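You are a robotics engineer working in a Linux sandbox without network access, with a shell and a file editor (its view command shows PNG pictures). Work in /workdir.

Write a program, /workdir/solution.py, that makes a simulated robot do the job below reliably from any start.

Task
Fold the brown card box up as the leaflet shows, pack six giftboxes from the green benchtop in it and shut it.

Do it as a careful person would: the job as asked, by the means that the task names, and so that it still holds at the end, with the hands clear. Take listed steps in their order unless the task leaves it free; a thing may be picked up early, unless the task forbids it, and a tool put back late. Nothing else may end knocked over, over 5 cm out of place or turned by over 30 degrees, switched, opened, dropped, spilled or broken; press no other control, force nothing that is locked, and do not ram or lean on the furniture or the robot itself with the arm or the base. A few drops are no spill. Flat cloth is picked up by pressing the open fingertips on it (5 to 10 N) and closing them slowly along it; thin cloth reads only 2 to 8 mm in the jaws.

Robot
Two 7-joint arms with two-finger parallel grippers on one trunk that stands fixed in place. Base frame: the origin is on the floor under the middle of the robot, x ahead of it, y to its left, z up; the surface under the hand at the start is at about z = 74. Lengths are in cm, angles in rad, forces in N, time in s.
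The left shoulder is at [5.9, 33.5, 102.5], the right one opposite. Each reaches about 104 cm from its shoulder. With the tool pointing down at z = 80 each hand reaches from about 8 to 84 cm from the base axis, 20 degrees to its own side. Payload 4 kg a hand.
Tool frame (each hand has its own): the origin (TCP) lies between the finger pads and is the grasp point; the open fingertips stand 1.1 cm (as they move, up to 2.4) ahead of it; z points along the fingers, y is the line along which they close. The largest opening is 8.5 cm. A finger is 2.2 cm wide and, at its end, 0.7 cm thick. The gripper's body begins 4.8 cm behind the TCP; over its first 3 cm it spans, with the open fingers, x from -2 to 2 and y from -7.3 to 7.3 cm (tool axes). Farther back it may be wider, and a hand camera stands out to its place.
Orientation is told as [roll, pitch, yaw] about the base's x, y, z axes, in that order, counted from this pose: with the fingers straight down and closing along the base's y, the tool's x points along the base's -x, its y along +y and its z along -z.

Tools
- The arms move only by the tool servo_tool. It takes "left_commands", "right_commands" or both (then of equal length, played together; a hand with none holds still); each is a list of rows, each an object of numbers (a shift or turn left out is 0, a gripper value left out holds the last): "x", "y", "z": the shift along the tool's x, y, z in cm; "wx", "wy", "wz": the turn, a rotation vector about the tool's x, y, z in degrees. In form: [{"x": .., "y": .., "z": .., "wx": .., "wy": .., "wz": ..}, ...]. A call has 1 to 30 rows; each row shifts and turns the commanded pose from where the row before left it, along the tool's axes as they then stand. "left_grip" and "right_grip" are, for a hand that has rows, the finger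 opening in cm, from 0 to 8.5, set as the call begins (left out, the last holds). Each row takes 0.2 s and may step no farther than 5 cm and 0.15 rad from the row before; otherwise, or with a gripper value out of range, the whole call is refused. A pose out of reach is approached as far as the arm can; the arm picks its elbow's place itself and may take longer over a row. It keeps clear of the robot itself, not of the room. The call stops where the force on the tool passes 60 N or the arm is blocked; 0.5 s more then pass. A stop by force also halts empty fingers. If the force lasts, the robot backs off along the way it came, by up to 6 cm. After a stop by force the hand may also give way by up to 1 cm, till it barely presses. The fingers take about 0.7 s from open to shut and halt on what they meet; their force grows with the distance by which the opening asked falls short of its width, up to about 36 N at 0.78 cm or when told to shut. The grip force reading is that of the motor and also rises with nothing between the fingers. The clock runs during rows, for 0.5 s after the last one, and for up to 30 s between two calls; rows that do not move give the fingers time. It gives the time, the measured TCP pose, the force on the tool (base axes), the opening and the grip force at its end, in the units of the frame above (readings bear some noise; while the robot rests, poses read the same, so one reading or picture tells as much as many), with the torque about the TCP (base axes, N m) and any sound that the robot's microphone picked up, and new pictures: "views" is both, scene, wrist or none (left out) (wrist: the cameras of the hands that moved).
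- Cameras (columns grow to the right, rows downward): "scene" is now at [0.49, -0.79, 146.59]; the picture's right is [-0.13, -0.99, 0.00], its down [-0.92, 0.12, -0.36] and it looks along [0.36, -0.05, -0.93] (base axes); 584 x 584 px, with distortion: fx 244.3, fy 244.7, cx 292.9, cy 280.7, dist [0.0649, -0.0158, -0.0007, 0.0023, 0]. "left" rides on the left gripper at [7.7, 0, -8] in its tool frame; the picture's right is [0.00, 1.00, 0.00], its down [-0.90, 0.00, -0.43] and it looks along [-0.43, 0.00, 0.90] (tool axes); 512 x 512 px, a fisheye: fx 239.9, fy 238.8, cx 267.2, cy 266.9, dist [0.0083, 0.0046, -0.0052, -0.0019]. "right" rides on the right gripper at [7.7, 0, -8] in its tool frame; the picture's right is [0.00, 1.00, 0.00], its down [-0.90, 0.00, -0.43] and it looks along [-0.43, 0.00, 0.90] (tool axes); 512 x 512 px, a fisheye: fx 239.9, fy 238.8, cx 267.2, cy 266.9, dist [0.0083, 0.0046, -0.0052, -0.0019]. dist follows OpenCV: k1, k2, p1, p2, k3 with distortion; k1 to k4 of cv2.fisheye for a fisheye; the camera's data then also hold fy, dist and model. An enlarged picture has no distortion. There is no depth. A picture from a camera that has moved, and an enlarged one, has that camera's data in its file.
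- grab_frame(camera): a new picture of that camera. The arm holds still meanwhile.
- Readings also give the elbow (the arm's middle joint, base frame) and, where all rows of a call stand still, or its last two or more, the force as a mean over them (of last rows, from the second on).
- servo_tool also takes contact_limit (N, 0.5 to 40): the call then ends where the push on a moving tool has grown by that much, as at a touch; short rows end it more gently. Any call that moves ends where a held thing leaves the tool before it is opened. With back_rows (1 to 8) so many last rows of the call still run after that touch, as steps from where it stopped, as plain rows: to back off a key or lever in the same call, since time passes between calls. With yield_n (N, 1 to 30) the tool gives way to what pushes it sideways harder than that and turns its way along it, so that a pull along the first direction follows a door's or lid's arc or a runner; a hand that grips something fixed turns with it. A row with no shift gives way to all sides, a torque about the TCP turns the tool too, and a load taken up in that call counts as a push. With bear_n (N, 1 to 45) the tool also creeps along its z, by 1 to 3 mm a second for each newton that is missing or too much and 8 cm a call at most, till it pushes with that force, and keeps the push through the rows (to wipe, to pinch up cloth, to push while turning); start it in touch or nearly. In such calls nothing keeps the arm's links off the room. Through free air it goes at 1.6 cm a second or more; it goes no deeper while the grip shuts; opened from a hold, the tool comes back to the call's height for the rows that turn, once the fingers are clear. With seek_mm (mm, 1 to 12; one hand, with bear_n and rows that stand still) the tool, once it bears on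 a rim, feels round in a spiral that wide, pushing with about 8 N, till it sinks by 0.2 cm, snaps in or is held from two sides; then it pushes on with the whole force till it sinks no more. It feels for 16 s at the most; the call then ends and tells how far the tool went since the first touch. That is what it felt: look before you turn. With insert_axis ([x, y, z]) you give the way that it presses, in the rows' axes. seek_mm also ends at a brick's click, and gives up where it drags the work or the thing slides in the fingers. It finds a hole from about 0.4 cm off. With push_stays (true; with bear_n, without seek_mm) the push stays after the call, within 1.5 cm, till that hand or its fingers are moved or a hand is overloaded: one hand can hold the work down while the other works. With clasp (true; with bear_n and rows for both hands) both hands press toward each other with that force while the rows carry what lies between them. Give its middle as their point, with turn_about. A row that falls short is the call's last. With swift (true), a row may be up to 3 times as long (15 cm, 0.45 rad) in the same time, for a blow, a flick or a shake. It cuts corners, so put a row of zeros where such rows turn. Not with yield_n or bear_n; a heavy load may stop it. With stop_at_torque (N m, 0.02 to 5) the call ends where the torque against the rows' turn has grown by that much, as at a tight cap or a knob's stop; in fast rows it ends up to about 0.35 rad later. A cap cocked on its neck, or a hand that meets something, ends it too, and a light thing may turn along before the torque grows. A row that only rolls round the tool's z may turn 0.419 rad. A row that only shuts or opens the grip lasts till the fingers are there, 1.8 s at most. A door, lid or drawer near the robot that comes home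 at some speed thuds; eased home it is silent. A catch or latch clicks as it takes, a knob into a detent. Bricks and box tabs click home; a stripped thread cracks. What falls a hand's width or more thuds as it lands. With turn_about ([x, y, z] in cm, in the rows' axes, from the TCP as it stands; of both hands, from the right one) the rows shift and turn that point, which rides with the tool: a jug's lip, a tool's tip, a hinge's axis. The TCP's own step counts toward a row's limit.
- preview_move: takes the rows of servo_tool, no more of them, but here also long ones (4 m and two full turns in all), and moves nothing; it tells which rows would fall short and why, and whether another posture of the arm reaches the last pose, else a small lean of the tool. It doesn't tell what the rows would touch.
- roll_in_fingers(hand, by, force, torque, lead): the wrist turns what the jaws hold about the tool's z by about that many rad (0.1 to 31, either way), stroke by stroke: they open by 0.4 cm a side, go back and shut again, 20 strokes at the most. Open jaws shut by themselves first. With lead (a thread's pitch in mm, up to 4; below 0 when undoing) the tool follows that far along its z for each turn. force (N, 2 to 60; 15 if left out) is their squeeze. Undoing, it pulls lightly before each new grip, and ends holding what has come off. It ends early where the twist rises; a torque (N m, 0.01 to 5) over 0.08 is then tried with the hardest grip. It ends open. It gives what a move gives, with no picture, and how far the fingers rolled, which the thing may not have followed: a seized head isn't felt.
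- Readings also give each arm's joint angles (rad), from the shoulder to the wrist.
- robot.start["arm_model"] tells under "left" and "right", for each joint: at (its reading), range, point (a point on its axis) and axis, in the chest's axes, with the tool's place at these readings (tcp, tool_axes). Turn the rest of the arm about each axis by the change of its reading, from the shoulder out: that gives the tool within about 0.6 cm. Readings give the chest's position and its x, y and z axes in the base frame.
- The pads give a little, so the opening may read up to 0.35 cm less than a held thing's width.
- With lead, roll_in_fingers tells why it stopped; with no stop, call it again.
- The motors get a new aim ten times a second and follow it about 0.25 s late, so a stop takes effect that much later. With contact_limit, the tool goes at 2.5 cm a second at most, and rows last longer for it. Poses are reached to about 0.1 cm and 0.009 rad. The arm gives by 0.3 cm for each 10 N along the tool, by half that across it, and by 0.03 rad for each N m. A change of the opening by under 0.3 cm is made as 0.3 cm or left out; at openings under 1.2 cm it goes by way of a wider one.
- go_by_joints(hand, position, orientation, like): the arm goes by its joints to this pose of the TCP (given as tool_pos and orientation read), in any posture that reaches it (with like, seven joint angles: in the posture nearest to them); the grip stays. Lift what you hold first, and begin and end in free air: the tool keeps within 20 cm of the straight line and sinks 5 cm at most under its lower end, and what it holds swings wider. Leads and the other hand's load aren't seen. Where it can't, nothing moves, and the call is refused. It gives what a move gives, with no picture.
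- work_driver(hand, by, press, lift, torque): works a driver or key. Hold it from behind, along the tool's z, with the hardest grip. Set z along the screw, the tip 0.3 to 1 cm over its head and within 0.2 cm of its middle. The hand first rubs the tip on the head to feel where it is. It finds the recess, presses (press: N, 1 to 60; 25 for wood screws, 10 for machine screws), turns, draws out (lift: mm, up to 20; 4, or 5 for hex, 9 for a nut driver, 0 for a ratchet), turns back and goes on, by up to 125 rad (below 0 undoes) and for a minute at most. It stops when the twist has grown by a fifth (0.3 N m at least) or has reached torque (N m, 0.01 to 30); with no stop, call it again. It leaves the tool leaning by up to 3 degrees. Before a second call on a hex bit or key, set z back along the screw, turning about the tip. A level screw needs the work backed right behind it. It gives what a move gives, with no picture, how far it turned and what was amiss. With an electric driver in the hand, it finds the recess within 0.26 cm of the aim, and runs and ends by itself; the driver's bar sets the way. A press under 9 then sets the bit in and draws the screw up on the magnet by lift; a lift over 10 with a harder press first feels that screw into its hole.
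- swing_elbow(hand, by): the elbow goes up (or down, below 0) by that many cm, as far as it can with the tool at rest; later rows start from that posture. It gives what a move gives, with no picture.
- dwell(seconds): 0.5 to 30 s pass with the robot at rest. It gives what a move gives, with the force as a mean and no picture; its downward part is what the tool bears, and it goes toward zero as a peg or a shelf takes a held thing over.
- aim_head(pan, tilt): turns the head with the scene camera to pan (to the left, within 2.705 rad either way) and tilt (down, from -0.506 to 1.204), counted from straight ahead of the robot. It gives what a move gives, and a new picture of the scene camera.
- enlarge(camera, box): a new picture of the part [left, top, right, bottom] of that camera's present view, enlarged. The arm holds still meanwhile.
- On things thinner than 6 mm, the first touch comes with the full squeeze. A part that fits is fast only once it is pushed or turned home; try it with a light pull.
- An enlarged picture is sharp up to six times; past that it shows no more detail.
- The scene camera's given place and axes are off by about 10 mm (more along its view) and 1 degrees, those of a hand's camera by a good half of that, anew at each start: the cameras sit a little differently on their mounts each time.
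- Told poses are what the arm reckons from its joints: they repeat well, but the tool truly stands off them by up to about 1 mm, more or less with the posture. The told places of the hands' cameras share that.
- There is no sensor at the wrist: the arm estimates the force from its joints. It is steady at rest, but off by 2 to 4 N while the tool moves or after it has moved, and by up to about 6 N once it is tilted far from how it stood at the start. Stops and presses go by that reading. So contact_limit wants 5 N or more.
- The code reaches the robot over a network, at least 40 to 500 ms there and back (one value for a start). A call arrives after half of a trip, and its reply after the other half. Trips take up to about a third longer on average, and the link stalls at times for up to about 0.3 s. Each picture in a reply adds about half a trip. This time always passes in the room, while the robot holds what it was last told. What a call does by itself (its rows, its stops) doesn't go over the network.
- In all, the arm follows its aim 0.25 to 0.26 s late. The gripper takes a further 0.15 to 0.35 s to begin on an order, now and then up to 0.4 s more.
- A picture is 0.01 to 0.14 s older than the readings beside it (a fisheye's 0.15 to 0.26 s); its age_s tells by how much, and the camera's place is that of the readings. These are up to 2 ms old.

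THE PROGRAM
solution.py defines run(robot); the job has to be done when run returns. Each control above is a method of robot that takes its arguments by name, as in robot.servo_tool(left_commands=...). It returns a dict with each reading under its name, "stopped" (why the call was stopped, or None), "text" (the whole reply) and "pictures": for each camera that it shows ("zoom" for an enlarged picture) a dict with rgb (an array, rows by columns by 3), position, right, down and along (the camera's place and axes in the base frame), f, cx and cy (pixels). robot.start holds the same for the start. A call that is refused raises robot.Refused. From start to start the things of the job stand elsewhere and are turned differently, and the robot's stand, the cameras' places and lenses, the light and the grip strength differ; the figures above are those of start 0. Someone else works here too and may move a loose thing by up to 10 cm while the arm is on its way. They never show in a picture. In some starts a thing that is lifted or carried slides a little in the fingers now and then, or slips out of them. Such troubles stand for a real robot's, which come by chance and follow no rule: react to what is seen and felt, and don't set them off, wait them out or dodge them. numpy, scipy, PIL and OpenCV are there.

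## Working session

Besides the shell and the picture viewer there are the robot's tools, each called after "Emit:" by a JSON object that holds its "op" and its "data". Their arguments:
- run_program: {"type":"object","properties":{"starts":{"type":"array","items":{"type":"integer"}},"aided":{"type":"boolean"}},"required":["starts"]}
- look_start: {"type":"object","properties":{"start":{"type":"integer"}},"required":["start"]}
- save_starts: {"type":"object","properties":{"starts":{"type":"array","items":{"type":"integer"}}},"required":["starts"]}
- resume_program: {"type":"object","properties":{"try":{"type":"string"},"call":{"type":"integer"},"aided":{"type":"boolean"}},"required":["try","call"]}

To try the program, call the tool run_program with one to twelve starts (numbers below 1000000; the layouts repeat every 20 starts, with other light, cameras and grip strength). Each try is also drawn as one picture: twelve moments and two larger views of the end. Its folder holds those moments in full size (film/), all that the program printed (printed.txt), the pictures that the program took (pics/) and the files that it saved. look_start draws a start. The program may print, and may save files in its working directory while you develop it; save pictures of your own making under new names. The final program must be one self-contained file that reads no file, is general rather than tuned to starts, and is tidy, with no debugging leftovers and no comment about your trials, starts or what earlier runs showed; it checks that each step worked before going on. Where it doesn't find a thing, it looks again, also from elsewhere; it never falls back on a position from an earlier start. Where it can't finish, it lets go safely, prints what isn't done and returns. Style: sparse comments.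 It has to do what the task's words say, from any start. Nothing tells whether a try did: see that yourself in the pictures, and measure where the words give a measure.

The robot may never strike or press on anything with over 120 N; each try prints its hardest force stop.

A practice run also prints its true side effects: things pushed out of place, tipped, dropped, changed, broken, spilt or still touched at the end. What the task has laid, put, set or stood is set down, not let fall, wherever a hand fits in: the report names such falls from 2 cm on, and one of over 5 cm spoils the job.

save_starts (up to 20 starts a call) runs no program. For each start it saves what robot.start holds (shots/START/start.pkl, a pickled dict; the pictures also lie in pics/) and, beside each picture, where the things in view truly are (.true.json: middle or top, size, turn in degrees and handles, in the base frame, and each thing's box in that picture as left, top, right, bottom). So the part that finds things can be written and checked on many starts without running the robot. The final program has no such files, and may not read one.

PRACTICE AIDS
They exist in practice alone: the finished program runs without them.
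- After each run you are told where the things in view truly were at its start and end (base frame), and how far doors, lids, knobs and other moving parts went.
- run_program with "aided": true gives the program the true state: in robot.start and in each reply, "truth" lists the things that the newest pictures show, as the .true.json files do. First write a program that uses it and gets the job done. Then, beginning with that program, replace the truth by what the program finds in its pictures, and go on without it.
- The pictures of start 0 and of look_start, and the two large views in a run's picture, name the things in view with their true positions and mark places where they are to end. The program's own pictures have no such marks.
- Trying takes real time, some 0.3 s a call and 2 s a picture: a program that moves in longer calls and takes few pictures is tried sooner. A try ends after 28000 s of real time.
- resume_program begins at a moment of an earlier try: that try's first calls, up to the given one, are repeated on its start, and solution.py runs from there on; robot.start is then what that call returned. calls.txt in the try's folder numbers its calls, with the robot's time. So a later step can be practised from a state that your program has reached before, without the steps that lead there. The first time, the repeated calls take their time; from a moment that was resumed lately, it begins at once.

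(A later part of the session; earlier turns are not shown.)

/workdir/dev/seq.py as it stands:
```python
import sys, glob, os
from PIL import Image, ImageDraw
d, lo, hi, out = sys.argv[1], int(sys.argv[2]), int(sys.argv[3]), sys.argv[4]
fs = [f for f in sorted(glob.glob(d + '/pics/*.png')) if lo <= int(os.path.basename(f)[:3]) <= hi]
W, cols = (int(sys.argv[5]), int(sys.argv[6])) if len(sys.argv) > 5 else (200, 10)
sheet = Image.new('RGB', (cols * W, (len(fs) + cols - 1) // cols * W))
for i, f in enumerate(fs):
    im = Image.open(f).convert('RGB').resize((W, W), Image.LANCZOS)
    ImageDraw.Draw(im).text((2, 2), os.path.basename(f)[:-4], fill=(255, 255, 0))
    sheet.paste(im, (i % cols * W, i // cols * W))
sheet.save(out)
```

Emit:
{"op": "run_program", "data": {"starts": [310,311,312,313,314,315,316,317,318,319]}}

```text
start 310: the program ran to its end; ended at 710 s after 371 calls; force stops 0; side effects: none; picture: runs/082_start310/film.png
truly, at the start (base frame, cm): brown card box middle [35.6, -7.8, 74.1], turned -80.0 degrees; giftbox middle [55.7, 16.6, 74.8], turned -110.0 degrees; brown card box inside top [35.8, -7.8, 74.3], turned -80.0 degrees; giftbox middle [36.1, 17.5, 74.8], turned -108.0 degrees; giftbox middle [46.0, -29.6, 74.8], turned -122.0 degrees; giftbox middle [24.4, 9.0, 74.8], turned -95.0 degrees; giftbox middle [37.5, -28.8, 74.8], turned -106.0 degrees; giftbox middle [29.2, -29.6, 74.8], turned -102.0 degrees; yellow earring card middle [48.5, -48.4, 77.5], turned -90.0 degrees; brown card box left lid wing middle [51.3, 6.4, 74.1], turned to 0.0 degrees (shut 90.0, open 0.0); yellow earring card middle [42.7, -48.4, 77.5], turned -90.0 degrees; brown card box left back ear middle [42.3, 5.7, 74.1], turned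 to 0.0 degrees (shut 90.0, open 0.0); brown card box lid middle [53.1, -4.6, 74.1], turned to 0.0 degrees (shut 90.0, open 0.0); brown card box right back ear middle [46.7, -18.0, 74.1], turned to 0.0 degrees (shut 90.0, open 0.0); brown card box lid flap middle [61.1, -3.1, 74.1], turned to 0.0 degrees (shut 90.0, open 0.0); green earring card middle [36.9, -48.4, 77.5], turned -90.0 degrees
truly, at the end (base frame, cm): brown card box inside top [35.2, -7.7, 74.3], turned -80.0 degrees; brown card box right lid wing middle [37.3, -17.0, 76.4], turned to 94.8 degrees (shut 90.0, open 0.0); brown card box right side middle [36.9, -17.7, 76.1], turned to 90.0 degrees (shut 90.0, open 0.0); brown card box left lid wing middle [33.8, 1.8, 76.4], turned to 95.2 degrees (shut 90.0, open 0.0); brown card box left side middle [33.2, 2.3, 76.1], turned to 90.3 degrees (shut 90.0, open 0.0); brown card box lid middle [35.7, -7.6, 77.8], turned to 94.9 degrees (shut 90.0, open 0.0); brown card box back wall middle [42.2, -6.4, 76.1], turned to 86.9 degrees (shut 90.0, open 0.0); brown card box wall top middle [28.3, -9.0, 78.0], turned to 94.8 degrees (shut 90.0, open 0.0); brown card box lid flap middle [29.1, -8.8, 76.1], turned to 84.5 degrees (shut 90.0, open 0.0); brown card box inner wall middle [28.7, -8.9, 76.1], turned to 84.1 degrees (shut 90.0, open 0.0); brown card box front wall middle [28.0, -9.0, 76.1], turned to 89.3 degrees (shut 90.0, open 0.0); yellow earring card middle [42.7, -48.4, 77.5], turned -90.0 degrees; green earring card middle [36.9, -48.4, 77.5], turned -90.0 degrees; yellow earring card middle [48.5, -48.4, 77.5], turned -90.0 degrees; green earring card middle [42.7, -55.0, 77.5], turned -90.0 degrees; red earring card middle [36.9, -55.0,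 77.5], turned -90.0 degrees
truly, parts that move: brown card box left lid wing turns from 90 (shut) to 0 (open) degrees: 0 at the start, 0 to 160.2 on the way, 95.2 at the end; brown card box left back ear turns from 90 (shut) to 0 (open) degrees: 0 at the start, -49.4 to 150.4 on the way, 89.3 at the end; brown card box lid turns from 90 (shut) to 0 (open) degrees: 0 at the start, -0.7 to 94.9 on the way, 94.9 at the end; brown card box right back ear turns from 90 (shut) to 0 (open) degrees: 0 at the start, -49.3 to 152.1 on the way, 89.3 at the end; brown card box lid flap turns from 90 (shut) to 0 (open) degrees: 0 at the start, 0 to 122.1 on the way, 84.5 at the end; brown card box left side turns from 90 (shut) to 0 (open) degrees: 0 at the start, 0 to 151.6 on the way, 90.3 at the end; brown card box right side turns from 90 (shut) to 0 (open) degrees: 0 at the start, 0 to 151.6 on the way, 90 at the end; brown card box right lid wing turns from 90 (shut) to 0 (open) degrees: 0 at the start, 0 to 159.5 on the way, 94.8 at the end

start 311: the program ran to its end; ended at 732 s after 374 calls; force stops 0; side effects: none; picture: runs/082_start311/film.png
truly, at the start (base frame, cm): brown card box middle [49.0, -8.2, 74.1], turned -79.0 degrees; giftbox middle [59.6, 14.1, 74.8], turned -95.0 degrees; brown card box inside top [49.2, -8.2, 74.3], turned -79.0 degrees; giftbox middle [58.4, -27.6, 74.8], turned -72.0 degrees; giftbox middle [49.3, -27.9, 74.8], turned -76.0 degrees; giftbox middle [42.1, -34.5, 74.8], turned -120.0 degrees; giftbox middle [53.1, 15.0, 74.8], turned -95.0 degrees; giftbox middle [44.2, 15.4, 74.8], turned -99.0 degrees; brown card box left back ear middle [55.5, 5.4, 74.1], turned to 0.0 degrees (shut 90.0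, open 0.0); brown card box left side middle [46.6, 3.7, 74.1], turned to 0.0 degrees (shut 90.0, open 0.0); brown card box left lid wing middle [64.4, 6.2, 74.1], turned to 0.0 degrees (shut 90.0, open 0.0); brown card box left front ear middle [37.6, 1.8, 74.1], turned to 0.0 degrees (shut 90.0, open 0.0); brown card box back wall middle [57.9, -6.4, 74.1], turned to -0.0 degrees (shut 90.0, open 0.0); brown card box right front ear middle [42.3, -21.9, 74.1], turned to 0.0 degrees (shut 90.0, open 0.0); brown card box lid middle [66.4, -4.7, 74.1], turned to 0.0 degrees (shut 90.0, open 0.0); brown card box right side middle [51.4, -20.1, 74.1], turned to 0.0 degrees (shut 90.0, open 0.0)
truly, at the end (base frame, cm): brown card box inside top [44.9, -8.1, 74.3], turned -80.0 degrees; brown card box right lid wing middle [46.9, -17.5, 76.6], turned to 94.9 degrees (shut 90.0, open 0.0); brown card box right side middle [46.6, -18.1, 76.1], turned to 89.8 degrees (shut 90.0, open 0.0); brown card box left lid wing middle [43.4, 1.4, 76.6], turned to 93.9 degrees (shut 90.0, open 0.0); brown card box left side middle [42.9, 1.9, 76.1], turned to 89.6 degrees (shut 90.0, open 0.0); brown card box lid middle [45.4, -8.0, 78.0], turned to 93.6 degrees (shut 90.0, open 0.0); brown card box back wall middle [51.9, -6.8, 76.1], turned to 86.8 degrees (shut 90.0, open 0.0); brown card box wall top middle [38.0, -9.4, 78.0], turned to 90.8 degrees (shut 90.0, open 0.0); brown card box lid flap middle [38.8, -9.2, 76.4], turned to 85.7 degrees (shut 90.0, open 0.0); brown card box inner wall middle [38.3, -9.3, 76.1], turned to 88.1 degrees (shut 90.0, open 0.0); brown card box front wall middle [37.6, -9.4, 76.1], turned to 89.2 degrees (shut 90.0, open 0.0); green earring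 card middle [51.9, -53.4, 77.5], turned -90.0 degrees; yellow earring card middle [57.7, -53.4, 77.5], turned -90.0 degrees; yellow earring card middle [63.5, -53.4, 77.5], turned -90.0 degrees; red earring card middle [51.9, -60.0, 77.5], turned -90.0 degrees; green earring card middle [57.7, -60.0, 77.5], turned -90.0 degrees
truly, parts that move: brown card box left back ear turns from 90 (shut) to 0 (open) degrees: 0 at the start, -31.4 to 154.5 on the way, 89.2 at the end; brown card box left side turns from 90 (shut) to 0 (open) degrees: 0 at the start, 0 to 147.2 on the way, 89.6 at the end; brown card box left lid wing turns from 90 (shut) to 0 (open) degrees: 0 at the start, 0 to 158.1 on the way, 93.9 at the end; brown card box left front ear turns from 90 (shut) to 0 (open) degrees: 0 at the start, -31.4 to 155.8 on the way, 89.5 at the end; brown card box back wall turns from 90 (shut) to 0 (open) degrees: -0 at the start, -0.6 to 90.6 on the way, 86.8 at the end; brown card box right front ear turns from 90 (shut) to 0 (open) degrees: 0 at the start, -31.7 to 152.8 on the way, 89.5 at the end; brown card box lid turns from 90 (shut) to 0 (open) degrees: 0 at the start, -0.7 to 93.6 on the way, 93.6 at the end; brown card box right side turns from 90 (shut) to 0 (open) degrees: 0 at the start, 0 to 147.2 on the way, 89.8 at the end

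start 312: the program ran to its end; ended at 845 s after 370 calls; force stops 0; side effects: none; picture: runs/082_start312/film.png
truly, at the start (base frame, cm): brown card box middle [50.3, 2.7, 74.1], turned -105.0 degrees; giftbox middle [45.8, 27.0, 74.8], turned -107.0 degrees; brown card box inside top [50.5, 2.7, 74.3], turned -105.0 degrees; giftbox middle [56.3, -20.8, 74.8], turned -85.0 degrees; giftbox middle [54.1, 21.9, 74.8], turned -96.0 degrees; giftbox middle [47.2, -25.0, 74.8], turned -77.0 degrees; giftbox middle [67.4, 23.9, 74.8], turned -66.0 degrees; giftbox middle [38.9, -20.4, 74.8], turned -58.0 degrees; brown card box right back ear middle [55.9, -11.3, 74.1], turned to 0.0 degrees (shut 90.0, open 0.0); brown card box right side middle [47.2, -9.0, 74.1], turned to 0.0 degrees (shut 90.0, open 0.0); green earring card middle [51.9, -43.4, 77.5], turned -90.0 degrees; brown card box left front ear middle [44.6, 16.8, 74.1], turned to 0.0 degrees (shut 90.0, open 0.0); yellow earring card middle [57.7, -43.4, 77.5], turned -90.0 degrees; brown card box right lid wing middle [64.8, -12.8, 74.1], turned to 0.0 degrees (shut 90.0, open 0.0); brown card box right front ear middle [38.2, -6.5, 74.1], turned to 0.0 degrees (shut 90.0, open 0.0); brown card box left side middle [53.5, 14.4, 74.1], turned to 0.0 degrees (shut 90.0, open 0.0)
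truly, at the end (base frame, cm): brown card box middle [45.8, 4.0, 74.1], turned -103.0 degrees; giftbox middle [35.1, 19.4, 74.8], turned 19.0 degrees; brown card box inside top [46.0, 4.0, 74.3], turned -103.0 degrees; giftbox middle [43.4, 4.6, 75.1], turned -102.0 degrees; giftbox middle [47.5, -2.3, 75.1], turned -103.0 degrees; giftbox middle [48.8, 3.4, 75.1], turned -102.0 degrees; giftbox middle [42.0, -1.2, 75.1], turned -102.0 degrees; giftbox middle [50.3, 9.0, 75.1], turned -102.0 degrees; brown card box right lid wing middle [58.2, -8.6, 81.9], turned to 94.7 degrees (shut 90.0, open 0.0); brown card box left lid wing middle [62.5, 10.1, 81.9], turned to 94.0 degrees (shut 90.0, open 0.0); brown card box left back ear middle [54.4, 10.3, 76.1], turned to 87.5 degrees (shut 90.0, open 0.0); brown card box right back ear middle [50.8, -5.2, 76.1], turned to 88.9 degrees (shut 90.0, open 0.0); brown card box left side middle [48.1, 14.0, 76.1], turned to 89.4 degrees (shut 90.0, open 0.0); brown card box right side middle [43.6, -5.8, 76.1], turned to 90.3 degrees (shut 90.0, open 0.0); brown card box lid flap middle [65.8, -0.5, 86.1], turned to 67.1 degrees (shut 90.0, open 0.0); brown card box lid middle [61.0, 0.6, 80.6], turned to -0.6 degrees (shut 90.0, open 0.0)
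truly, parts that move: brown card box right back ear turns from 90 (shut) to 0 (open) degrees: 0 at the start, -45.7 to 152.9 on the way, 88.9 at the end; brown card box right side turns from 90 (shut) to 0 (open) degrees: 0 at the start, 0 to 150.6 on the way, 90.3 at the end; brown card box left front ear turns from 90 (shut) to 0 (open) degrees: 0 at the start, -30 to 152.4 on the way, 89.5 at the end; brown card box right lid wing turns from 90 (shut) to 0 (open) degrees: 0 at the start, 0 to 159.1 on the way, 94.7 at the end; brown card box right front ear turns from 90 (shut) to 0 (open) degrees: 0 at the start, -45.7 to 153 on the way, 89.5 at the end; brown card box left side turns from 90 (shut) to 0 (open) degrees: 0 at the start, 0 to 146.8 on the way, 89.4 at the end; brown card box left back ear turns from 90 (shut) to 0 (open) degrees: 0 at the start, -29.9 to 151.3 on the way, 87.5 at the end; brown card box left lid wing turns from 90 (shut) to 0 (open) degrees: 0 at the start, 0 to 158 on the way, 94 at the end
Not done (only 5 giftboxes are in the box): pack the giftboxes, shut the lid

start 313: the program ran to its end; ended at 838 s after 381 calls; force stops 0; side effects: none; picture: runs/082_start313/film.png
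truly, at the start (base frame, cm): brown card box middle [37.5, 0.0, 74.1], turned -84.0 degrees; giftbox middle [57.5, -19.9, 74.8], turned -57.0 degrees; brown card box inside top [37.6, 0.0, 74.3], turned -84.0 degrees; giftbox middle [38.2, -20.3, 74.8], turned -106.0 degrees; giftbox middle [38.2, 26.0, 74.8], turned -91.0 degrees; giftbox middle [28.1, -23.2, 74.8], turned -69.0 degrees; giftbox middle [47.7, 24.6, 74.8], turned -79.0 degrees; giftbox middle [30.2, 24.2, 74.8], turned -126.0 degrees; brown card box left back ear middle [45.1, 13.0, 74.1], turned to 0.0 degrees (shut 90.0, open 0.0); brown card box left lid wing middle [54.1, 13.1, 74.1], turned to 0.0 degrees (shut 90.0, open 0.0); brown card box right back ear middle [47.8, -11.0, 74.1], turned to 0.0 degrees (shut 90.0, open 0.0); brown card box right lid wing middle [56.6, -9.1, 74.1], turned to 0.0 degrees (shut 90.0, open 0.0); brown card box right side middle [38.8, -12.1, 74.1], turned to 0.0 degrees (shut 90.0, open 0.0); brown card box left side middle [36.1, 12.0, 74.1], turned to 0.0 degrees (shut 90.0, open 0.0); yellow earring card middle [48.5, -43.4, 77.5], turned -90.0 degrees; yellow earring card middle [42.7, -43.4, 77.5], turned -90.0 degrees
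truly, at the end (base frame, cm): brown card box inside top [37.3, -0.5, 74.3], turned -84.0 degrees; brown card box right lid wing middle [38.7, -10.0, 76.4], turned to 94.3 degrees (shut 90.0, open 0.0); brown card box right side middle [38.2, -10.6, 76.1], turned to 89.7 degrees (shut 90.0, open 0.0); brown card box left lid wing middle [36.5, 9.1, 76.4], turned to 94.6 degrees (shut 90.0, open 0.0); brown card box left side middle [36.0, 9.6, 76.1], turned to 89.8 degrees (shut 90.0, open 0.0); brown card box lid middle [37.8, -0.4, 77.9], turned to 94.6 degrees (shut 90.0, open 0.0); brown card box back wall middle [44.3, 0.3, 76.1], turned to 86.9 degrees (shut 90.0, open 0.0); brown card box wall top middle [30.3, -1.2, 78.0], turned to 90.9 degrees (shut 90.0, open 0.0); brown card box lid flap middle [31.1, -1.2, 76.2], turned to 84.7 degrees (shut 90.0, open 0.0); brown card box inner wall middle [30.7, -1.2, 76.1], turned to 88.1 degrees (shut 90.0, open 0.0); brown card box front wall middle [30.0, -1.3, 76.1], turned to 89.2 degrees (shut 90.0, open 0.0); yellow earring card middle [42.7, -43.4, 77.5], turned -90.0 degrees; yellow earring card middle [48.5, -43.4, 77.5], turned -90.0 degrees; green earring card middle [36.9, -43.4, 77.5], turned -90.0 degrees; green earring card middle [42.7, -50.0, 77.5], turned -90.0 degrees; red earring card middle [48.5, -50.0, 77.5], turned -90.0 degrees
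truly, parts that move: brown card box left back ear turns from 90 (shut) to 0 (open) degrees: 0 at the start, -49.9 to 150.6 on the way, 89.3 at the end; brown card box left lid wing turns from 90 (shut) to 0 (open) degrees: 0 at the start, 0 to 159 on the way, 94.6 at the end; brown card box right back ear turns from 90 (shut) to 0 (open) degrees: 0 at the start, -40.3 to 152.2 on the way, 89.3 at the end; brown card box right lid wing turns from 90 (shut) to 0 (open) degrees: 0 at the start, 0 to 158.7 on the way, 94.3 at the end; brown card box right side turns from 90 (shut) to 0 (open) degrees: 0 at the start, 0 to 149.3 on the way, 89.7 at the end; brown card box left side turns from 90 (shut) to 0 (open) degrees: 0 at the start, 0 to 151.7 on the way, 89.8 at the end; brown card box back wall turns from 90 (shut) to 0 (open) degrees: -0 at the start, -0.6 to 90.6 on the way, 86.9 at the end; brown card box lid turns from 90 (shut) to 0 (open) degrees: 0 at the start, -0.7 to 94.6 on the way, 94.6 at the end

start 314: the program ran to its end; ended at 896 s after 370 calls; force stops 0; side effects: none; picture: runs/082_start314/film.png
truly, at the start (base frame, cm): brown card box middle [53.5, 8.0, 74.1], turned -99.0 degrees; giftbox middle [42.2, -9.6, 74.8], turned -98.0 degrees; brown card box inside top [53.7, 8.0, 74.3], turned -99.0 degrees; giftbox middle [46.6, 27.7, 74.8], turned -105.0 degrees; giftbox middle [64.0, -12.4, 74.8], turned -109.0 degrees; giftbox middle [60.9, 26.4, 74.8], turned -105.0 degrees; giftbox middle [54.0, -13.1, 74.8], turned -102.0 degrees; giftbox middle [41.9, 35.6, 74.8], turned -126.0 degrees; brown card box left front ear middle [46.2, 21.4, 74.1], turned to 0.0 degrees (shut 90.0, open 0.0); brown card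 box left side middle [55.4, 20.0, 74.1], turned to 0.0 degrees (shut 90.0, open 0.0); brown card box front wall middle [44.5, 9.4, 74.1], turned to -0.0 degrees (shut 90.0, open 0.0); brown card box wall top middle [42.2, 9.8, 74.1], turned to -0.0 degrees (shut 90.0, open 0.0); brown card box right front ear middle [42.5, -2.5, 74.1], turned to 0.0 degrees (shut 90.0, open 0.0); brown card box inner wall middle [40.0, 10.1, 74.1], turned to 0.0 degrees (shut 90.0, open 0.0); brown card box right side middle [51.6, -4.0, 74.1], turned to 0.0 degrees (shut 90.0, open 0.0); brown card box left back ear middle [64.3, 18.6, 74.1], turned to 0.0 degrees (shut 90.0, open 0.0)
truly, at the end (base frame, cm): brown card box middle [46.1, 9.6, 74.1], turned -98.0 degrees; brown card box inside top [46.2, 9.5, 74.3], turned -98.0 degrees; brown card box right lid wing middle [45.2, 0.0, 76.4], turned to 95.3 degrees (shut 90.0, open 0.0); brown card box right side middle [44.6, -0.5, 76.1], turned to 89.9 degrees (shut 90.0, open 0.0); brown card box left lid wing middle [48.0, 18.9, 76.4], turned to 95.8 degrees (shut 90.0, open 0.0); brown card box left side middle [47.5, 19.6, 76.1], turned to 90.0 degrees (shut 90.0, open 0.0); brown card box lid middle [46.8, 9.5, 77.9], turned to 94.7 degrees (shut 90.0, open 0.0); brown card box back wall middle [53.3, 8.5, 76.1], turned to 86.9 degrees (shut 90.0, open 0.0); brown card box wall top middle [39.3, 10.6, 78.1], turned to 83.2 degrees (shut 90.0, open 0.0); brown card box lid flap middle [40.1, 10.4, 76.2], turned to 84.7 degrees (shut 90.0, open 0.0); brown card box inner wall middle [39.7, 10.5, 76.2], turned to 95.7 degrees (shut 90.0, open 0.0); brown card box front wall middle [39.0, 10.6, 76.1], turned to 89.2 degrees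 (shut 90.0, open 0.0); green earring card middle [51.8, -33.4, 77.5], turned -90.0 degrees; yellow earring card middle [57.6, -33.4, 77.5], turned -90.0 degrees; yellow earring card middle [63.4, -33.4, 77.5], turned -90.0 degrees; red earring card middle [51.8, -40.0, 77.5], turned -90.0 degrees
truly, parts that move: brown card box left front ear turns from 90 (shut) to 0 (open) degrees: 0 at the start, -34.4 to 152.7 on the way, 89.5 at the end; brown card box left side turns from 90 (shut) to 0 (open) degrees: 0 at the start, 0 to 147.9 on the way, 90 at the end; brown card box front wall turns from 90 (shut) to 0 (open) degrees: -0 at the start, -0 to 90.6 on the way, 89.2 at the end; brown card box wall top turns from 90 (shut) to 0 (open) degrees: -0 at the start, -0 to 98.2 on the way, 83.2 at the end; brown card box right front ear turns from 90 (shut) to 0 (open) degrees: 0 at the start, -29 to 155.5 on the way, 89.5 at the end; brown card box inner wall turns from 90 (shut) to 0 (open) degrees: 0 at the start, 0 to 109 on the way, 95.7 at the end; brown card box right side turns from 90 (shut) to 0 (open) degrees: 0 at the start, 0 to 146.6 on the way, 89.9 at the end; brown card box left back ear turns from 90 (shut) to 0 (open) degrees: 0 at the start, -34.3 to 150.1 on the way, 89.3 at the end

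start 315: the program ran to its end; ended at 736 s after 369 calls; force stops 0; side effects: none; picture: runs/082_start315/film.png
truly, at the start (base frame, cm): brown card box middle [51.0, 4.5, 74.1], turned -110.0 degrees; giftbox middle [45.8, -15.8, 74.8], turned -88.0 degrees; brown card box inside top [51.1, 4.5, 74.3], turned -110.0 degrees; giftbox middle [68.4, 20.9, 74.8], turned -93.0 degrees; giftbox middle [41.1, 27.9, 74.8], turned -83.0 degrees; giftbox middle [54.7, -20.5, 74.8], turned -79.0 degrees; giftbox middle [61.9, -18.5, 74.8], turned -101.0 degrees; giftbox middle [48.7, 27.0, 74.8], turned -81.0 degrees; brown card box left front ear middle [46.4, 19.1, 74.1], turned to 0.0 degrees (shut 90.0, open 0.0); brown card box left side middle [55.1, 15.9, 74.1], turned to 0.0 degrees (shut 90.0, open 0.0); brown card box right back ear middle [55.4, -9.9, 74.1], turned to 0.0 degrees (shut 90.0, open 0.0); green earring card middle [51.8, -38.4, 77.5], turned -90.0 degrees; brown card box right side middle [46.9, -6.9, 74.1], turned to 0.0 degrees (shut 90.0, open 0.0); yellow earring card middle [57.6, -38.4, 77.5], turned -90.0 degrees; brown card box front wall middle [42.4, 7.6, 74.1], turned to -0.0 degrees (shut 90.0, open 0.0); brown card box wall top middle [40.2, 8.4, 74.1], turned to -0.0 degrees (shut 90.0, open 0.0)
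truly, at the end (base frame, cm): brown card box inside top [46.2, 5.5, 74.3], turned -108.0 degrees; brown card box right lid wing middle [43.6, -3.7, 76.4], turned to 94.0 degrees (shut 90.0, open 0.0); brown card box right side middle [42.9, -4.1, 76.1], turned to 89.8 degrees (shut 90.0, open 0.0); brown card box left lid wing middle [49.5, 14.5, 76.4], turned to 94.4 degrees (shut 90.0, open 0.0); brown card box left side middle [49.2, 15.2, 76.1], turned to 90.2 degrees (shut 90.0, open 0.0); brown card box lid middle [46.7, 5.3, 77.8], turned to 94.9 degrees (shut 90.0, open 0.0); brown card box back wall middle [53.0, 3.3, 76.1], turned to 86.9 degrees (shut 90.0, open 0.0); brown card box wall top middle [39.5, 7.7, 78.1], turned to 90.0 degrees (shut 90.0, open 0.0); brown card box lid flap middle [40.3, 7.4, 76.1], turned to 84.5 degrees (shut 90.0, open 0.0); brown card box inner wall middle [39.9, 7.5, 76.1], turned to 88.9 degrees (shut 90.0, open 0.0); brown card box front wall middle [39.2, 7.8, 76.1], turned to 89.2 degrees (shut 90.0, open 0.0); green earring card middle [51.8, -38.4, 77.5], turned -90.0 degrees; yellow earring card middle [57.6, -38.4, 77.5], turned -90.0 degrees; yellow earring card middle [63.4, -38.4, 77.5], turned -90.0 degrees; red earring card middle [51.8, -45.0, 77.5], turned -90.0 degrees; green earring card middle [57.6, -45.0, 77.5], turned -90.0 degrees
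truly, parts that move: brown card box left front ear turns from 90 (shut) to 0 (open) degrees: 0 at the start, -31 to 152.5 on the way, 89.5 at the end; brown card box left side turns from 90 (shut) to 0 (open) degrees: 0 at the start, 0 to 147.1 on the way, 90.2 at the end; brown card box right back ear turns from 90 (shut) to 0 (open) degrees: 0 at the start, -33.7 to 155.5 on the way, 89.3 at the end; brown card box right side turns from 90 (shut) to 0 (open) degrees: 0 at the start, 0 to 147.7 on the way, 89.8 at the end; brown card box front wall turns from 90 (shut) to 0 (open) degrees: -0 at the start, -0 to 90.7 on the way, 89.2 at the end; brown card box wall top turns from 90 (shut) to 0 (open) degrees: -0 at the start, -0 to 98.4 on the way, 90 at the end; brown card box left back ear turns from 90 (shut) to 0 (open) degrees: 0 at the start, -30.9 to 147.9 on the way, 89.3 at the end; brown card box right lid wing turns from 90 (shut) to 0 (open) degrees: 0 at the start, 0 to 158.6 on the way, 94 at the end

start 316: the program ran to its end; ended at 765 s after 372 calls; force stops 0; side effects: none; picture: runs/082_start316/film.png
truly, at the start (base frame, cm): brown card box middle [38.1, 6.0, 74.1], turned -100.0 degrees; giftbox middle [28.3, -11.8, 74.8], turned -94.0 degrees; brown card box inside top [38.3, 6.0, 74.3], turned -100.0 degrees; giftbox middle [46.2, -16.3, 74.8], turned -72.0 degrees; giftbox middle [26.5, 32.0, 74.8], turned -82.0 degrees; giftbox middle [34.7, 29.2, 74.8], turned -80.0 degrees; giftbox middle [37.0, -14.2, 74.8], turned -82.0 degrees; giftbox middle [40.4, 35.8, 74.8], turned -106.0 degrees; brown card box right lid wing middle [53.7, -8.3, 74.1], turned to 0.0 degrees (shut 90.0, open 0.0); brown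 card box right back ear middle [44.8, -7.5, 74.1], turned to 0.0 degrees (shut 90.0, open 0.0); brown card box lid middle [55.5, 2.8, 74.1], turned to 0.0 degrees (shut 90.0, open 0.0); brown card box lid flap middle [63.5, 1.3, 74.1], turned to 0.0 degrees (shut 90.0, open 0.0); brown card box back wall middle [47.1, 4.3, 74.1], turned to -0.0 degrees (shut 90.0, open 0.0); brown card box right side middle [35.9, -5.9, 74.1], turned to 0.0 degrees (shut 90.0, open 0.0); yellow earring card middle [48.4, -33.4, 77.5], turned -90.0 degrees; yellow earring card middle [42.6, -33.4, 77.5], turned -90.0 degrees
truly, at the end (base frame, cm): brown card box middle [37.1, 5.8, 74.1], turned -100.0 degrees; brown card box inside top [37.3, 5.8, 74.3], turned -100.0 degrees; brown card box left lid wing middle [39.3, 15.1, 76.4], turned to 95.0 degrees (shut 90.0, open 0.0); brown card box left side middle [38.9, 15.8, 76.1], turned to 89.7 degrees (shut 90.0, open 0.0); brown card box right lid wing middle [36.0, -3.7, 76.4], turned to 94.8 degrees (shut 90.0, open 0.0); brown card box right side middle [35.4, -4.2, 76.1], turned to 90.0 degrees (shut 90.0, open 0.0); brown card box lid middle [37.8, 5.7, 77.9], turned to 94.7 degrees (shut 90.0, open 0.0); brown card box back wall middle [44.3, 4.5, 76.1], turned to 86.9 degrees (shut 90.0, open 0.0); brown card box wall top middle [30.4, 7.0, 78.0], turned to 94.9 degrees (shut 90.0, open 0.0); brown card box lid flap middle [31.2, 6.8, 76.1], turned to 84.6 degrees (shut 90.0, open 0.0); brown card box inner wall middle [30.7, 6.9, 76.1], turned to 84.1 degrees (shut 90.0, open 0.0); brown card box front wall middle [30.0, 7.0, 76.1], turned to 89.3 degrees (shut 90.0, open 0.0); green earring card middle [36.8, -33.4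, 77.5], turned -90.0 degrees; yellow earring card middle [42.6, -33.4, 77.5], turned -90.0 degrees; yellow earring card middle [48.4, -33.4, 77.5], turned -90.0 degrees; red earring card middle [36.9, -40.0, 77.5], turned -90.0 degrees
truly, parts that move: brown card box right lid wing turns from 90 (shut) to 0 (open) degrees: 0 at the start, 0 to 159.3 on the way, 94.8 at the end; brown card box right back ear turns from 90 (shut) to 0 (open) degrees: 0 at the start, -46.3 to 152.8 on the way, 89.3 at the end; brown card box lid turns from 90 (shut) to 0 (open) degrees: 0 at the start, -0.7 to 94.7 on the way, 94.7 at the end; brown card box lid flap turns from 90 (shut) to 0 (open) degrees: 0 at the start, 0 to 122.5 on the way, 84.6 at the end; brown card box back wall turns from 90 (shut) to 0 (open) degrees: -0 at the start, -0.6 to 90.6 on the way, 86.9 at the end; brown card box right side turns from 90 (shut) to 0 (open) degrees: 0 at the start, 0 to 150.8 on the way, 90 at the end; brown card box left back ear turns from 90 (shut) to 0 (open) degrees: 0 at the start, -50 to 153.5 on the way, 89.3 at the end; brown card box left side turns from 90 (shut) to 0 (open) degrees: 0 at the start, 0 to 151.8 on the way, 89.7 at the end

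start 317: the program ran to its end; ended at 726 s after 372 calls; force stops 0; side effects: none; picture: runs/082_start317/film.png
truly, at the start (base frame, cm): brown card box middle [38.5, 0.0, 74.1], turned -100.0 degrees; giftbox middle [25.5, -17.4, 74.8], turned -93.0 degrees; brown card box inside top [38.7, 0.0, 74.3], turned -100.0 degrees; giftbox middle [33.0, 20.2, 74.8], turned -71.0 degrees; giftbox middle [36.3, -23.7, 74.8], turned -76.0 degrees; giftbox middle [53.0, -20.1, 74.8], turned -112.0 degrees; giftbox middle [58.6, 15.6, 74.8], turned -103.0 degrees; giftbox middle [24.3, 18.4, 74.8], turned -115.0 degrees; yellow earring card middle [48.4, -43.4, 77.5], turned -90.0 degrees; yellow earring card middle [42.6, -43.4, 77.5], turned -90.0 degrees; brown card box right lid wing middle [54.3, -14.1, 74.1], turned to 0.0 degrees (shut 90.0, open 0.0); brown card box right back ear middle [45.3, -13.4, 74.1], turned to 0.0 degrees (shut 90.0, open 0.0); red earring card middle [48.4, -50.0, 77.5], turned -90.0 degrees; green earring card middle [36.8, -43.4, 77.5], turned -90.0 degrees; green earring card middle [42.6, -50.0, 77.5], turned -90.0 degrees; brown card box left side middle [40.6, 12.0, 74.1], turned to 0.0 degrees (shut 90.0, open 0.0)
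truly, at the end (base frame, cm): brown card box middle [37.8, 0.9, 74.1], turned -101.0 degrees; brown card box inside top [37.9, 0.9, 74.3], turned -101.0 degrees; brown card box left lid wing middle [40.0, 10.3, 76.7], turned to 94.9 degrees (shut 90.0, open 0.0); brown card box left side middle [39.6, 10.9, 76.1], turned to 89.9 degrees (shut 90.0, open 0.0); brown card box right lid wing middle [36.4, -8.6, 76.7], turned to 94.8 degrees (shut 90.0, open 0.0); brown card box right side middle [35.9, -9.0, 76.1], turned to 90.0 degrees (shut 90.0, open 0.0); brown card box lid middle [38.5, 0.8, 78.2], turned to 92.4 degrees (shut 90.0, open 0.0); brown card box back wall middle [44.9, -0.4, 76.1], turned to 86.7 degrees (shut 90.0, open 0.0); brown card box wall top middle [31.0, 2.2, 78.0], turned to 94.8 degrees (shut 90.0, open 0.0); brown card box lid flap middle [31.8, 2.1, 76.7], turned to 86.6 degrees (shut 90.0, open 0.0); brown card box inner wall middle [31.4, 2.1, 76.1], turned to 84.2 degrees (shut 90.0, open 0.0); brown card box front wall middle [30.7, 2.3, 76.1], turned to 89.3 degrees (shut 90.0, open 0.0); green earring card middle [36.8, -43.4, 77.5], turned -90.0 degrees; yellow earring card middle [42.6, -43.4, 77.5], turned -90.0 degrees; yellow earring card middle [48.4, -43.4, 77.5], turned -90.0 degrees; red earring card middle [36.8, -50.0, 77.5], turned -90.0 degrees
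truly, parts that move: brown card box right lid wing turns from 90 (shut) to 0 (open) degrees: 0 at the start, 0 to 159.5 on the way, 94.8 at the end; brown card box right back ear turns from 90 (shut) to 0 (open) degrees: 0 at the start, -54.1 to 151.8 on the way, 89.3 at the end; brown card box left side turns from 90 (shut) to 0 (open) degrees: 0 at the start, 0 to 151.3 on the way, 89.9 at the end; brown card box left back ear turns from 90 (shut) to 0 (open) degrees: 0 at the start, -48.1 to 153.2 on the way, 89.2 at the end; brown card box left lid wing turns from 90 (shut) to 0 (open) degrees: 0 at the start, 0 to 159.5 on the way, 94.9 at the end; brown card box right side turns from 90 (shut) to 0 (open) degrees: 0 at the start, 0 to 152.9 on the way, 90 at the end; brown card box back wall turns from 90 (shut) to 0 (open) degrees: -0 at the start, -0.5 to 90.6 on the way, 86.7 at the end; brown card box lid turns from 90 (shut) to 0 (open) degrees: 0 at the start, -0.5 to 92.4 on the way, 92.4 at the end

start 318: the program ran to its end; ended at 735 s after 374 calls; force stops 0; side effects: none; picture: runs/082_start318/film.png
truly, at the start (base frame, cm): brown card box middle [47.1, -13.1, 74.1], turned -63.0 degrees; giftbox middle [44.7, 10.0, 74.8], turned -57.0 degrees; brown card box inside top [47.2, -13.1, 74.3], turned -63.0 degrees; giftbox middle [68.7, -21.1, 74.8], turned -71.0 degrees; giftbox middle [53.4, 14.2, 74.8], turned -87.0 degrees; giftbox middle [35.4, 4.9, 74.8], turned -74.0 degrees; giftbox middle [44.7, -34.4, 74.8], turned -89.0 degrees; giftbox middle [33.9, -34.0, 74.8], turned -116.0 degrees; yellow earring card middle [52.7, -53.4, 77.5], turned -90.0 degrees; green earring card middle [46.9, -53.4,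 77.5], turned -90.0 degrees; yellow earring card middle [58.5, -53.4, 77.5], turned -90.0 degrees; brown card box left back ear middle [49.6, 1.7, 74.1], turned to 0.0 degrees (shut 90.0, open 0.0); green earring card middle [52.7, -60.0, 77.5], turned -90.0 degrees; red earring card middle [46.9, -60.0, 77.5], turned -90.0 degrees; red earring card middle [58.5, -60.0, 77.5], turned -90.0 degrees; brown card box left side middle [41.6, -2.3, 74.1], turned to 0.0 degrees (shut 90.0, open 0.0)
truly, at the end (base frame, cm): brown card box inside top [46.6, -13.0, 74.3], turned -62.0 degrees; brown card box left lid wing middle [42.4, -4.4, 76.3], turned to 93.9 degrees (shut 90.0, open 0.0); brown card box left side middle [41.7, -4.2, 76.1], turned to 89.7 degrees (shut 90.0, open 0.0); brown card box right lid wing middle [51.4, -21.4, 76.3], turned to 93.1 degrees (shut 90.0, open 0.0); brown card box right side middle [51.2, -22.1, 76.1], turned to 89.8 degrees (shut 90.0, open 0.0); brown card box lid middle [47.1, -12.8, 77.8], turned to 95.4 degrees (shut 90.0, open 0.0); brown card box back wall middle [52.9, -9.7, 76.1], turned to 87.0 degrees (shut 90.0, open 0.0); brown card box wall top middle [40.4, -16.3, 78.0], turned to 93.7 degrees (shut 90.0, open 0.0); brown card box lid flap middle [41.1, -16.0, 76.0], turned to 84.0 degrees (shut 90.0, open 0.0); brown card box inner wall middle [40.7, -16.2, 76.1], turned to 85.2 degrees (shut 90.0, open 0.0); brown card box front wall middle [40.1, -16.5, 76.1], turned to 89.2 degrees (shut 90.0, open 0.0); yellow earring card middle [58.5, -53.4, 77.5], turned -90.0 degrees; yellow earring card middle [52.7, -53.4, 77.5], turned -90.0 degrees; green earring card middle [46.9, -53.4, 77.5], turned -90.0 degrees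; leaflet middle [87.6, -10.0, 87.3], turned -89.0 degrees; red earring card middle [58.5, -60.0, 77.5], turned -90.0 degrees
truly, parts that move: brown card box left back ear turns from 90 (shut) to 0 (open) degrees: 0 at the start, -35.5 to 153.5 on the way, 89.3 at the end; brown card box left side turns from 90 (shut) to 0 (open) degrees: 0 at the start, 0 to 148.1 on the way, 89.7 at the end; brown card box right front ear turns from 90 (shut) to 0 (open) degrees: 0 at the start, -27.9 to 152.9 on the way, 89.5 at the end; brown card box inner wall turns from 90 (shut) to 0 (open) degrees: 0 at the start, 0 to 108.5 on the way, 85.2 at the end; brown card box wall top turns from 90 (shut) to 0 (open) degrees: -0 at the start, -0 to 98.5 on the way, 93.7 at the end; brown card box front wall turns from 90 (shut) to 0 (open) degrees: -0 at the start, -0 to 90.7 on the way, 89.2 at the end; brown card box right side turns from 90 (shut) to 0 (open) degrees: 0 at the start, 0 to 146.3 on the way, 89.8 at the end; brown card box left lid wing turns from 90 (shut) to 0 (open) degrees: 0 at the start, 0 to 158.7 on the way, 93.9 at the end

start 319: the program ran to its end; ended at 741 s after 374 calls; force stops 0; side effects: none; picture: runs/082_start319/film.png
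truly, at the start (base frame, cm): brown card box middle [35.1, -9.1, 74.1], turned -103.0 degrees; giftbox middle [24.9, 11.6, 74.8], turned -61.0 degrees; brown card box inside top [35.2, -9.1, 74.3], turned -103.0 degrees; giftbox middle [40.9, -28.9, 74.8], turned -102.0 degrees; giftbox middle [33.0, 11.0, 74.8], turned -58.0 degrees; giftbox middle [34.2, -36.2, 74.8], turned -103.0 degrees; giftbox middle [43.6, 10.9, 74.8], turned -55.0 degrees; giftbox middle [26.4, -27.2, 74.8], turned -48.0 degrees; yellow earring card middle [48.4, -53.4, 77.5], turned -90.0 degrees; red earring card middle [48.4, -60.0, 77.5], turned -90.0 degrees; yellow earring card middle [42.6, -53.4, 77.5], turned -90.0 degrees; green earring card middle [42.6, -60.0, 77.5], turned -90.0 degrees; green earring card middle [48.4, -66.6, 77.5], turned -90.0 degrees; brown card box left back ear middle [46.5, 0.7, 74.1], turned to 0.0 degrees (shut 90.0, open 0.0); brown card box left side middle [37.7, 2.8, 74.1], turned to 0.0 degrees (shut 90.0, open 0.0); green earring card middle [36.8, -53.4, 77.5], turned -90.0 degrees
truly, at the end (base frame, cm): brown card box inside top [34.6, -8.9, 74.3], turned -105.0 degrees; brown card box right lid wing middle [32.5, -18.3, 76.5], turned to 94.6 degrees (shut 90.0, open 0.0); brown card box right side middle [31.9, -18.7, 76.1], turned to 89.4 degrees (shut 90.0, open 0.0); brown card box left lid wing middle [37.3, 0.3, 76.5], turned to 95.2 degrees (shut 90.0, open 0.0); brown card box left side middle [37.0, 0.9, 76.1], turned to 90.2 degrees (shut 90.0, open 0.0); brown card box lid middle [35.1, -9.0, 77.9], turned to 94.3 degrees (shut 90.0, open 0.0); brown card box back wall middle [41.5, -10.7, 76.1], turned to 86.9 degrees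 (shut 90.0, open 0.0); brown card box wall top middle [27.8, -7.1, 78.0], turned to 92.6 degrees (shut 90.0, open 0.0); brown card box lid flap middle [28.6, -7.3, 76.2], turned to 85.0 degrees (shut 90.0, open 0.0); brown card box inner wall middle [28.2, -7.2, 76.1], turned to 86.3 degrees (shut 90.0, open 0.0); brown card box front wall middle [27.5, -7.1, 76.1], turned to 89.2 degrees (shut 90.0, open 0.0); green earring card middle [36.8, -53.4, 77.5], turned -90.0 degrees; yellow earring card middle [42.6, -53.4, 77.5], turned -90.0 degrees; yellow earring card middle [48.4, -53.4, 77.5], turned -90.0 degrees; red earring card middle [36.8, -60.0, 77.5], turned -90.0 degrees; green earring card middle [42.6, -60.0, 77.5], turned -90.0 degrees
truly, parts that move: brown card box left back ear turns from 90 (shut) to 0 (open) degrees: 0 at the start, -35.7 to 151 on the way, 89.3 at the end; brown card box left side turns from 90 (shut) to 0 (open) degrees: 0 at the start, 0 to 148.2 on the way, 90.2 at the end; brown card box left lid wing turns from 90 (shut) to 0 (open) degrees: 0 at the start, 0 to 160.1 on the way, 95.2 at the end; brown card box back wall turns from 90 (shut) to 0 (open) degrees: -0 at the start, -0.5 to 90.6 on the way, 86.9 at the end; brown card box left front ear turns from 90 (shut) to 0 (open) degrees: 0 at the start, -35.7 to 152.7 on the way, 89.5 at the end; brown card box right back ear turns from 90 (shut) to 0 (open) degrees: 0 at the start, -32.4 to 150.8 on the way, 89.2 at the end; brown card box lid turns from 90 (shut) to 0 (open) degrees: 0 at the start, -0.7 to 94.3 on the way, 94.3 at the end; brown card box right side turns from 90 (shut) to 0 (open) degrees: 0 at the start, 0 to 147.4 on the way, 89.4 at the end
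```

```bash
cd /workdir && ls runs/082_start312/pics/*.png | tail -70 | xargs -n1 basename | tr '\n' ' '; echo; n=$(ls runs/082_start312/pics/*.png | tail -24 | head -1 | xargs basename | cut -c1-3); python3 dev/seq.py runs/082_start312 $((10#$n)) 999 /tmp/s.png 300 6; tail -130 runs/082_start312/calls.txt | cut -c1-150 | grep -v grab_frame | head -90
```

```text
190_left.png 191_right.png 201_left.png 202_right.png 210_left.png 211_right.png 224_left.png 225_right.png 227_left.png 228_right.png 235_left.png 236_right.png 248_left.png 250_right.png 257_left.png 258_right.png 270_left.png 271_right.png 274_left.png 275_right.png 283_left.png 284_right.png 288_left.png 289_right.png 300_left.png 301_right.png 304_left.png 305_right.png 308_left.png 309_right.png 312_left.png 313_right.png 316_left.png 317_right.png 323_left.png 324_right.png 329_left.png 330_right.png 334_left.png 335_right.png 341_left.png 342_right.png 347_left.png 348_right.png 351_left.png 352_right.png 359_left.png 360_right.png 365_left.png 366_right.png 369_left.png 370_right.png 376_left.png 377_right.png 383_left.png 384_right.png 387_left.png 388_right.png 394_left.png 395_right.png 400_left.png 401_right.png 409_left.png 410_right.png 412_left.png 413_right.png 415_left.png 416_right.png 418_left.png 419_right.png 
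241 603.7 s preview_move
242 605.2 s servo_tool
243 609.9 s servo_tool
246 613.0 s servo_tool
247 614.5 s servo_tool
248 616.0 s servo_tool
249 617.5 s servo_tool
250 621.8 s servo_tool
251 630.8 s dwell
252 634.8 s servo_tool
253 637.1 s servo_tool
254 641.0 s servo_tool
257 643.1 s preview_move
258 646.0 s servo_tool
261 650.3 s servo_tool
262 652.5 s servo_tool
265 657.9 s servo_tool
268 660.6 s preview_move
269 665.6 s servo_tool
272 669.0 s servo_tool
273 671.5 s servo_tool
274 673.1 s servo_tool
275 674.8 s servo_tool
276 677.9 s servo_tool
279 680.4 s servo_tool
280 683.9 s servo_tool
281 686.3 s servo_tool
282 689.5 s servo_tool
285 692.3 s preview_move
286 695.1 s servo_tool
289 699.2 s servo_tool
290 701.7 s servo_tool
291 703.3 s servo_tool
292 705.2 s servo_tool
293 708.3 s servo_tool
296 711.0 s servo_tool
297 714.5 s servo_tool
298 716.9 s servo_tool
299 719.4 s servo_tool
302 722.0 s preview_move
303 724.6 s servo_tool
306 728.8 s servo_tool
307 731.3 s servo_tool
308 733.7 s servo_tool
309 735.4 s servo_tool
310 738.7 s servo_tool
313 741.1 s servo_tool
314 744.7 s servo_tool
315 746.9 s servo_tool
316 749.6 s servo_tool
319 752.2 s preview_move
320 754.9 s servo_tool
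323 758.5 s servo_tool
324 760.9 s servo_tool
325 762.6 s servo_tool
326 764.3 s servo_tool
327 767.8 s servo_tool
330 770.3 s servo_tool
331 773.9 s servo_tool
332 776.9 s servo_tool
333 779.6 s servo_tool
336 782.2 s preview_move
337 785.1 s servo_tool
340 788.6 s servo_tool
341 791.2 s servo_tool
342 793.0 s servo_tool
343 794.7 s servo_tool
344 797.9 s servo_tool
347 800.4 s servo_tool
348 804.0 s servo_tool
349 806.2 s servo_tool
350 808.7 s servo_tool
353 811.4 s preview_move
354 813.8 s servo_tool
355 818.0 s servo_tool
356 821.3 s servo_tool
357 822.9 s servo_tool
358 825.9 s servo_tool
361 831.2 s servo_tool
364 835.3 s servo_tool
367 839.7 s servo_tool
370 845.0 s servo_tool
```

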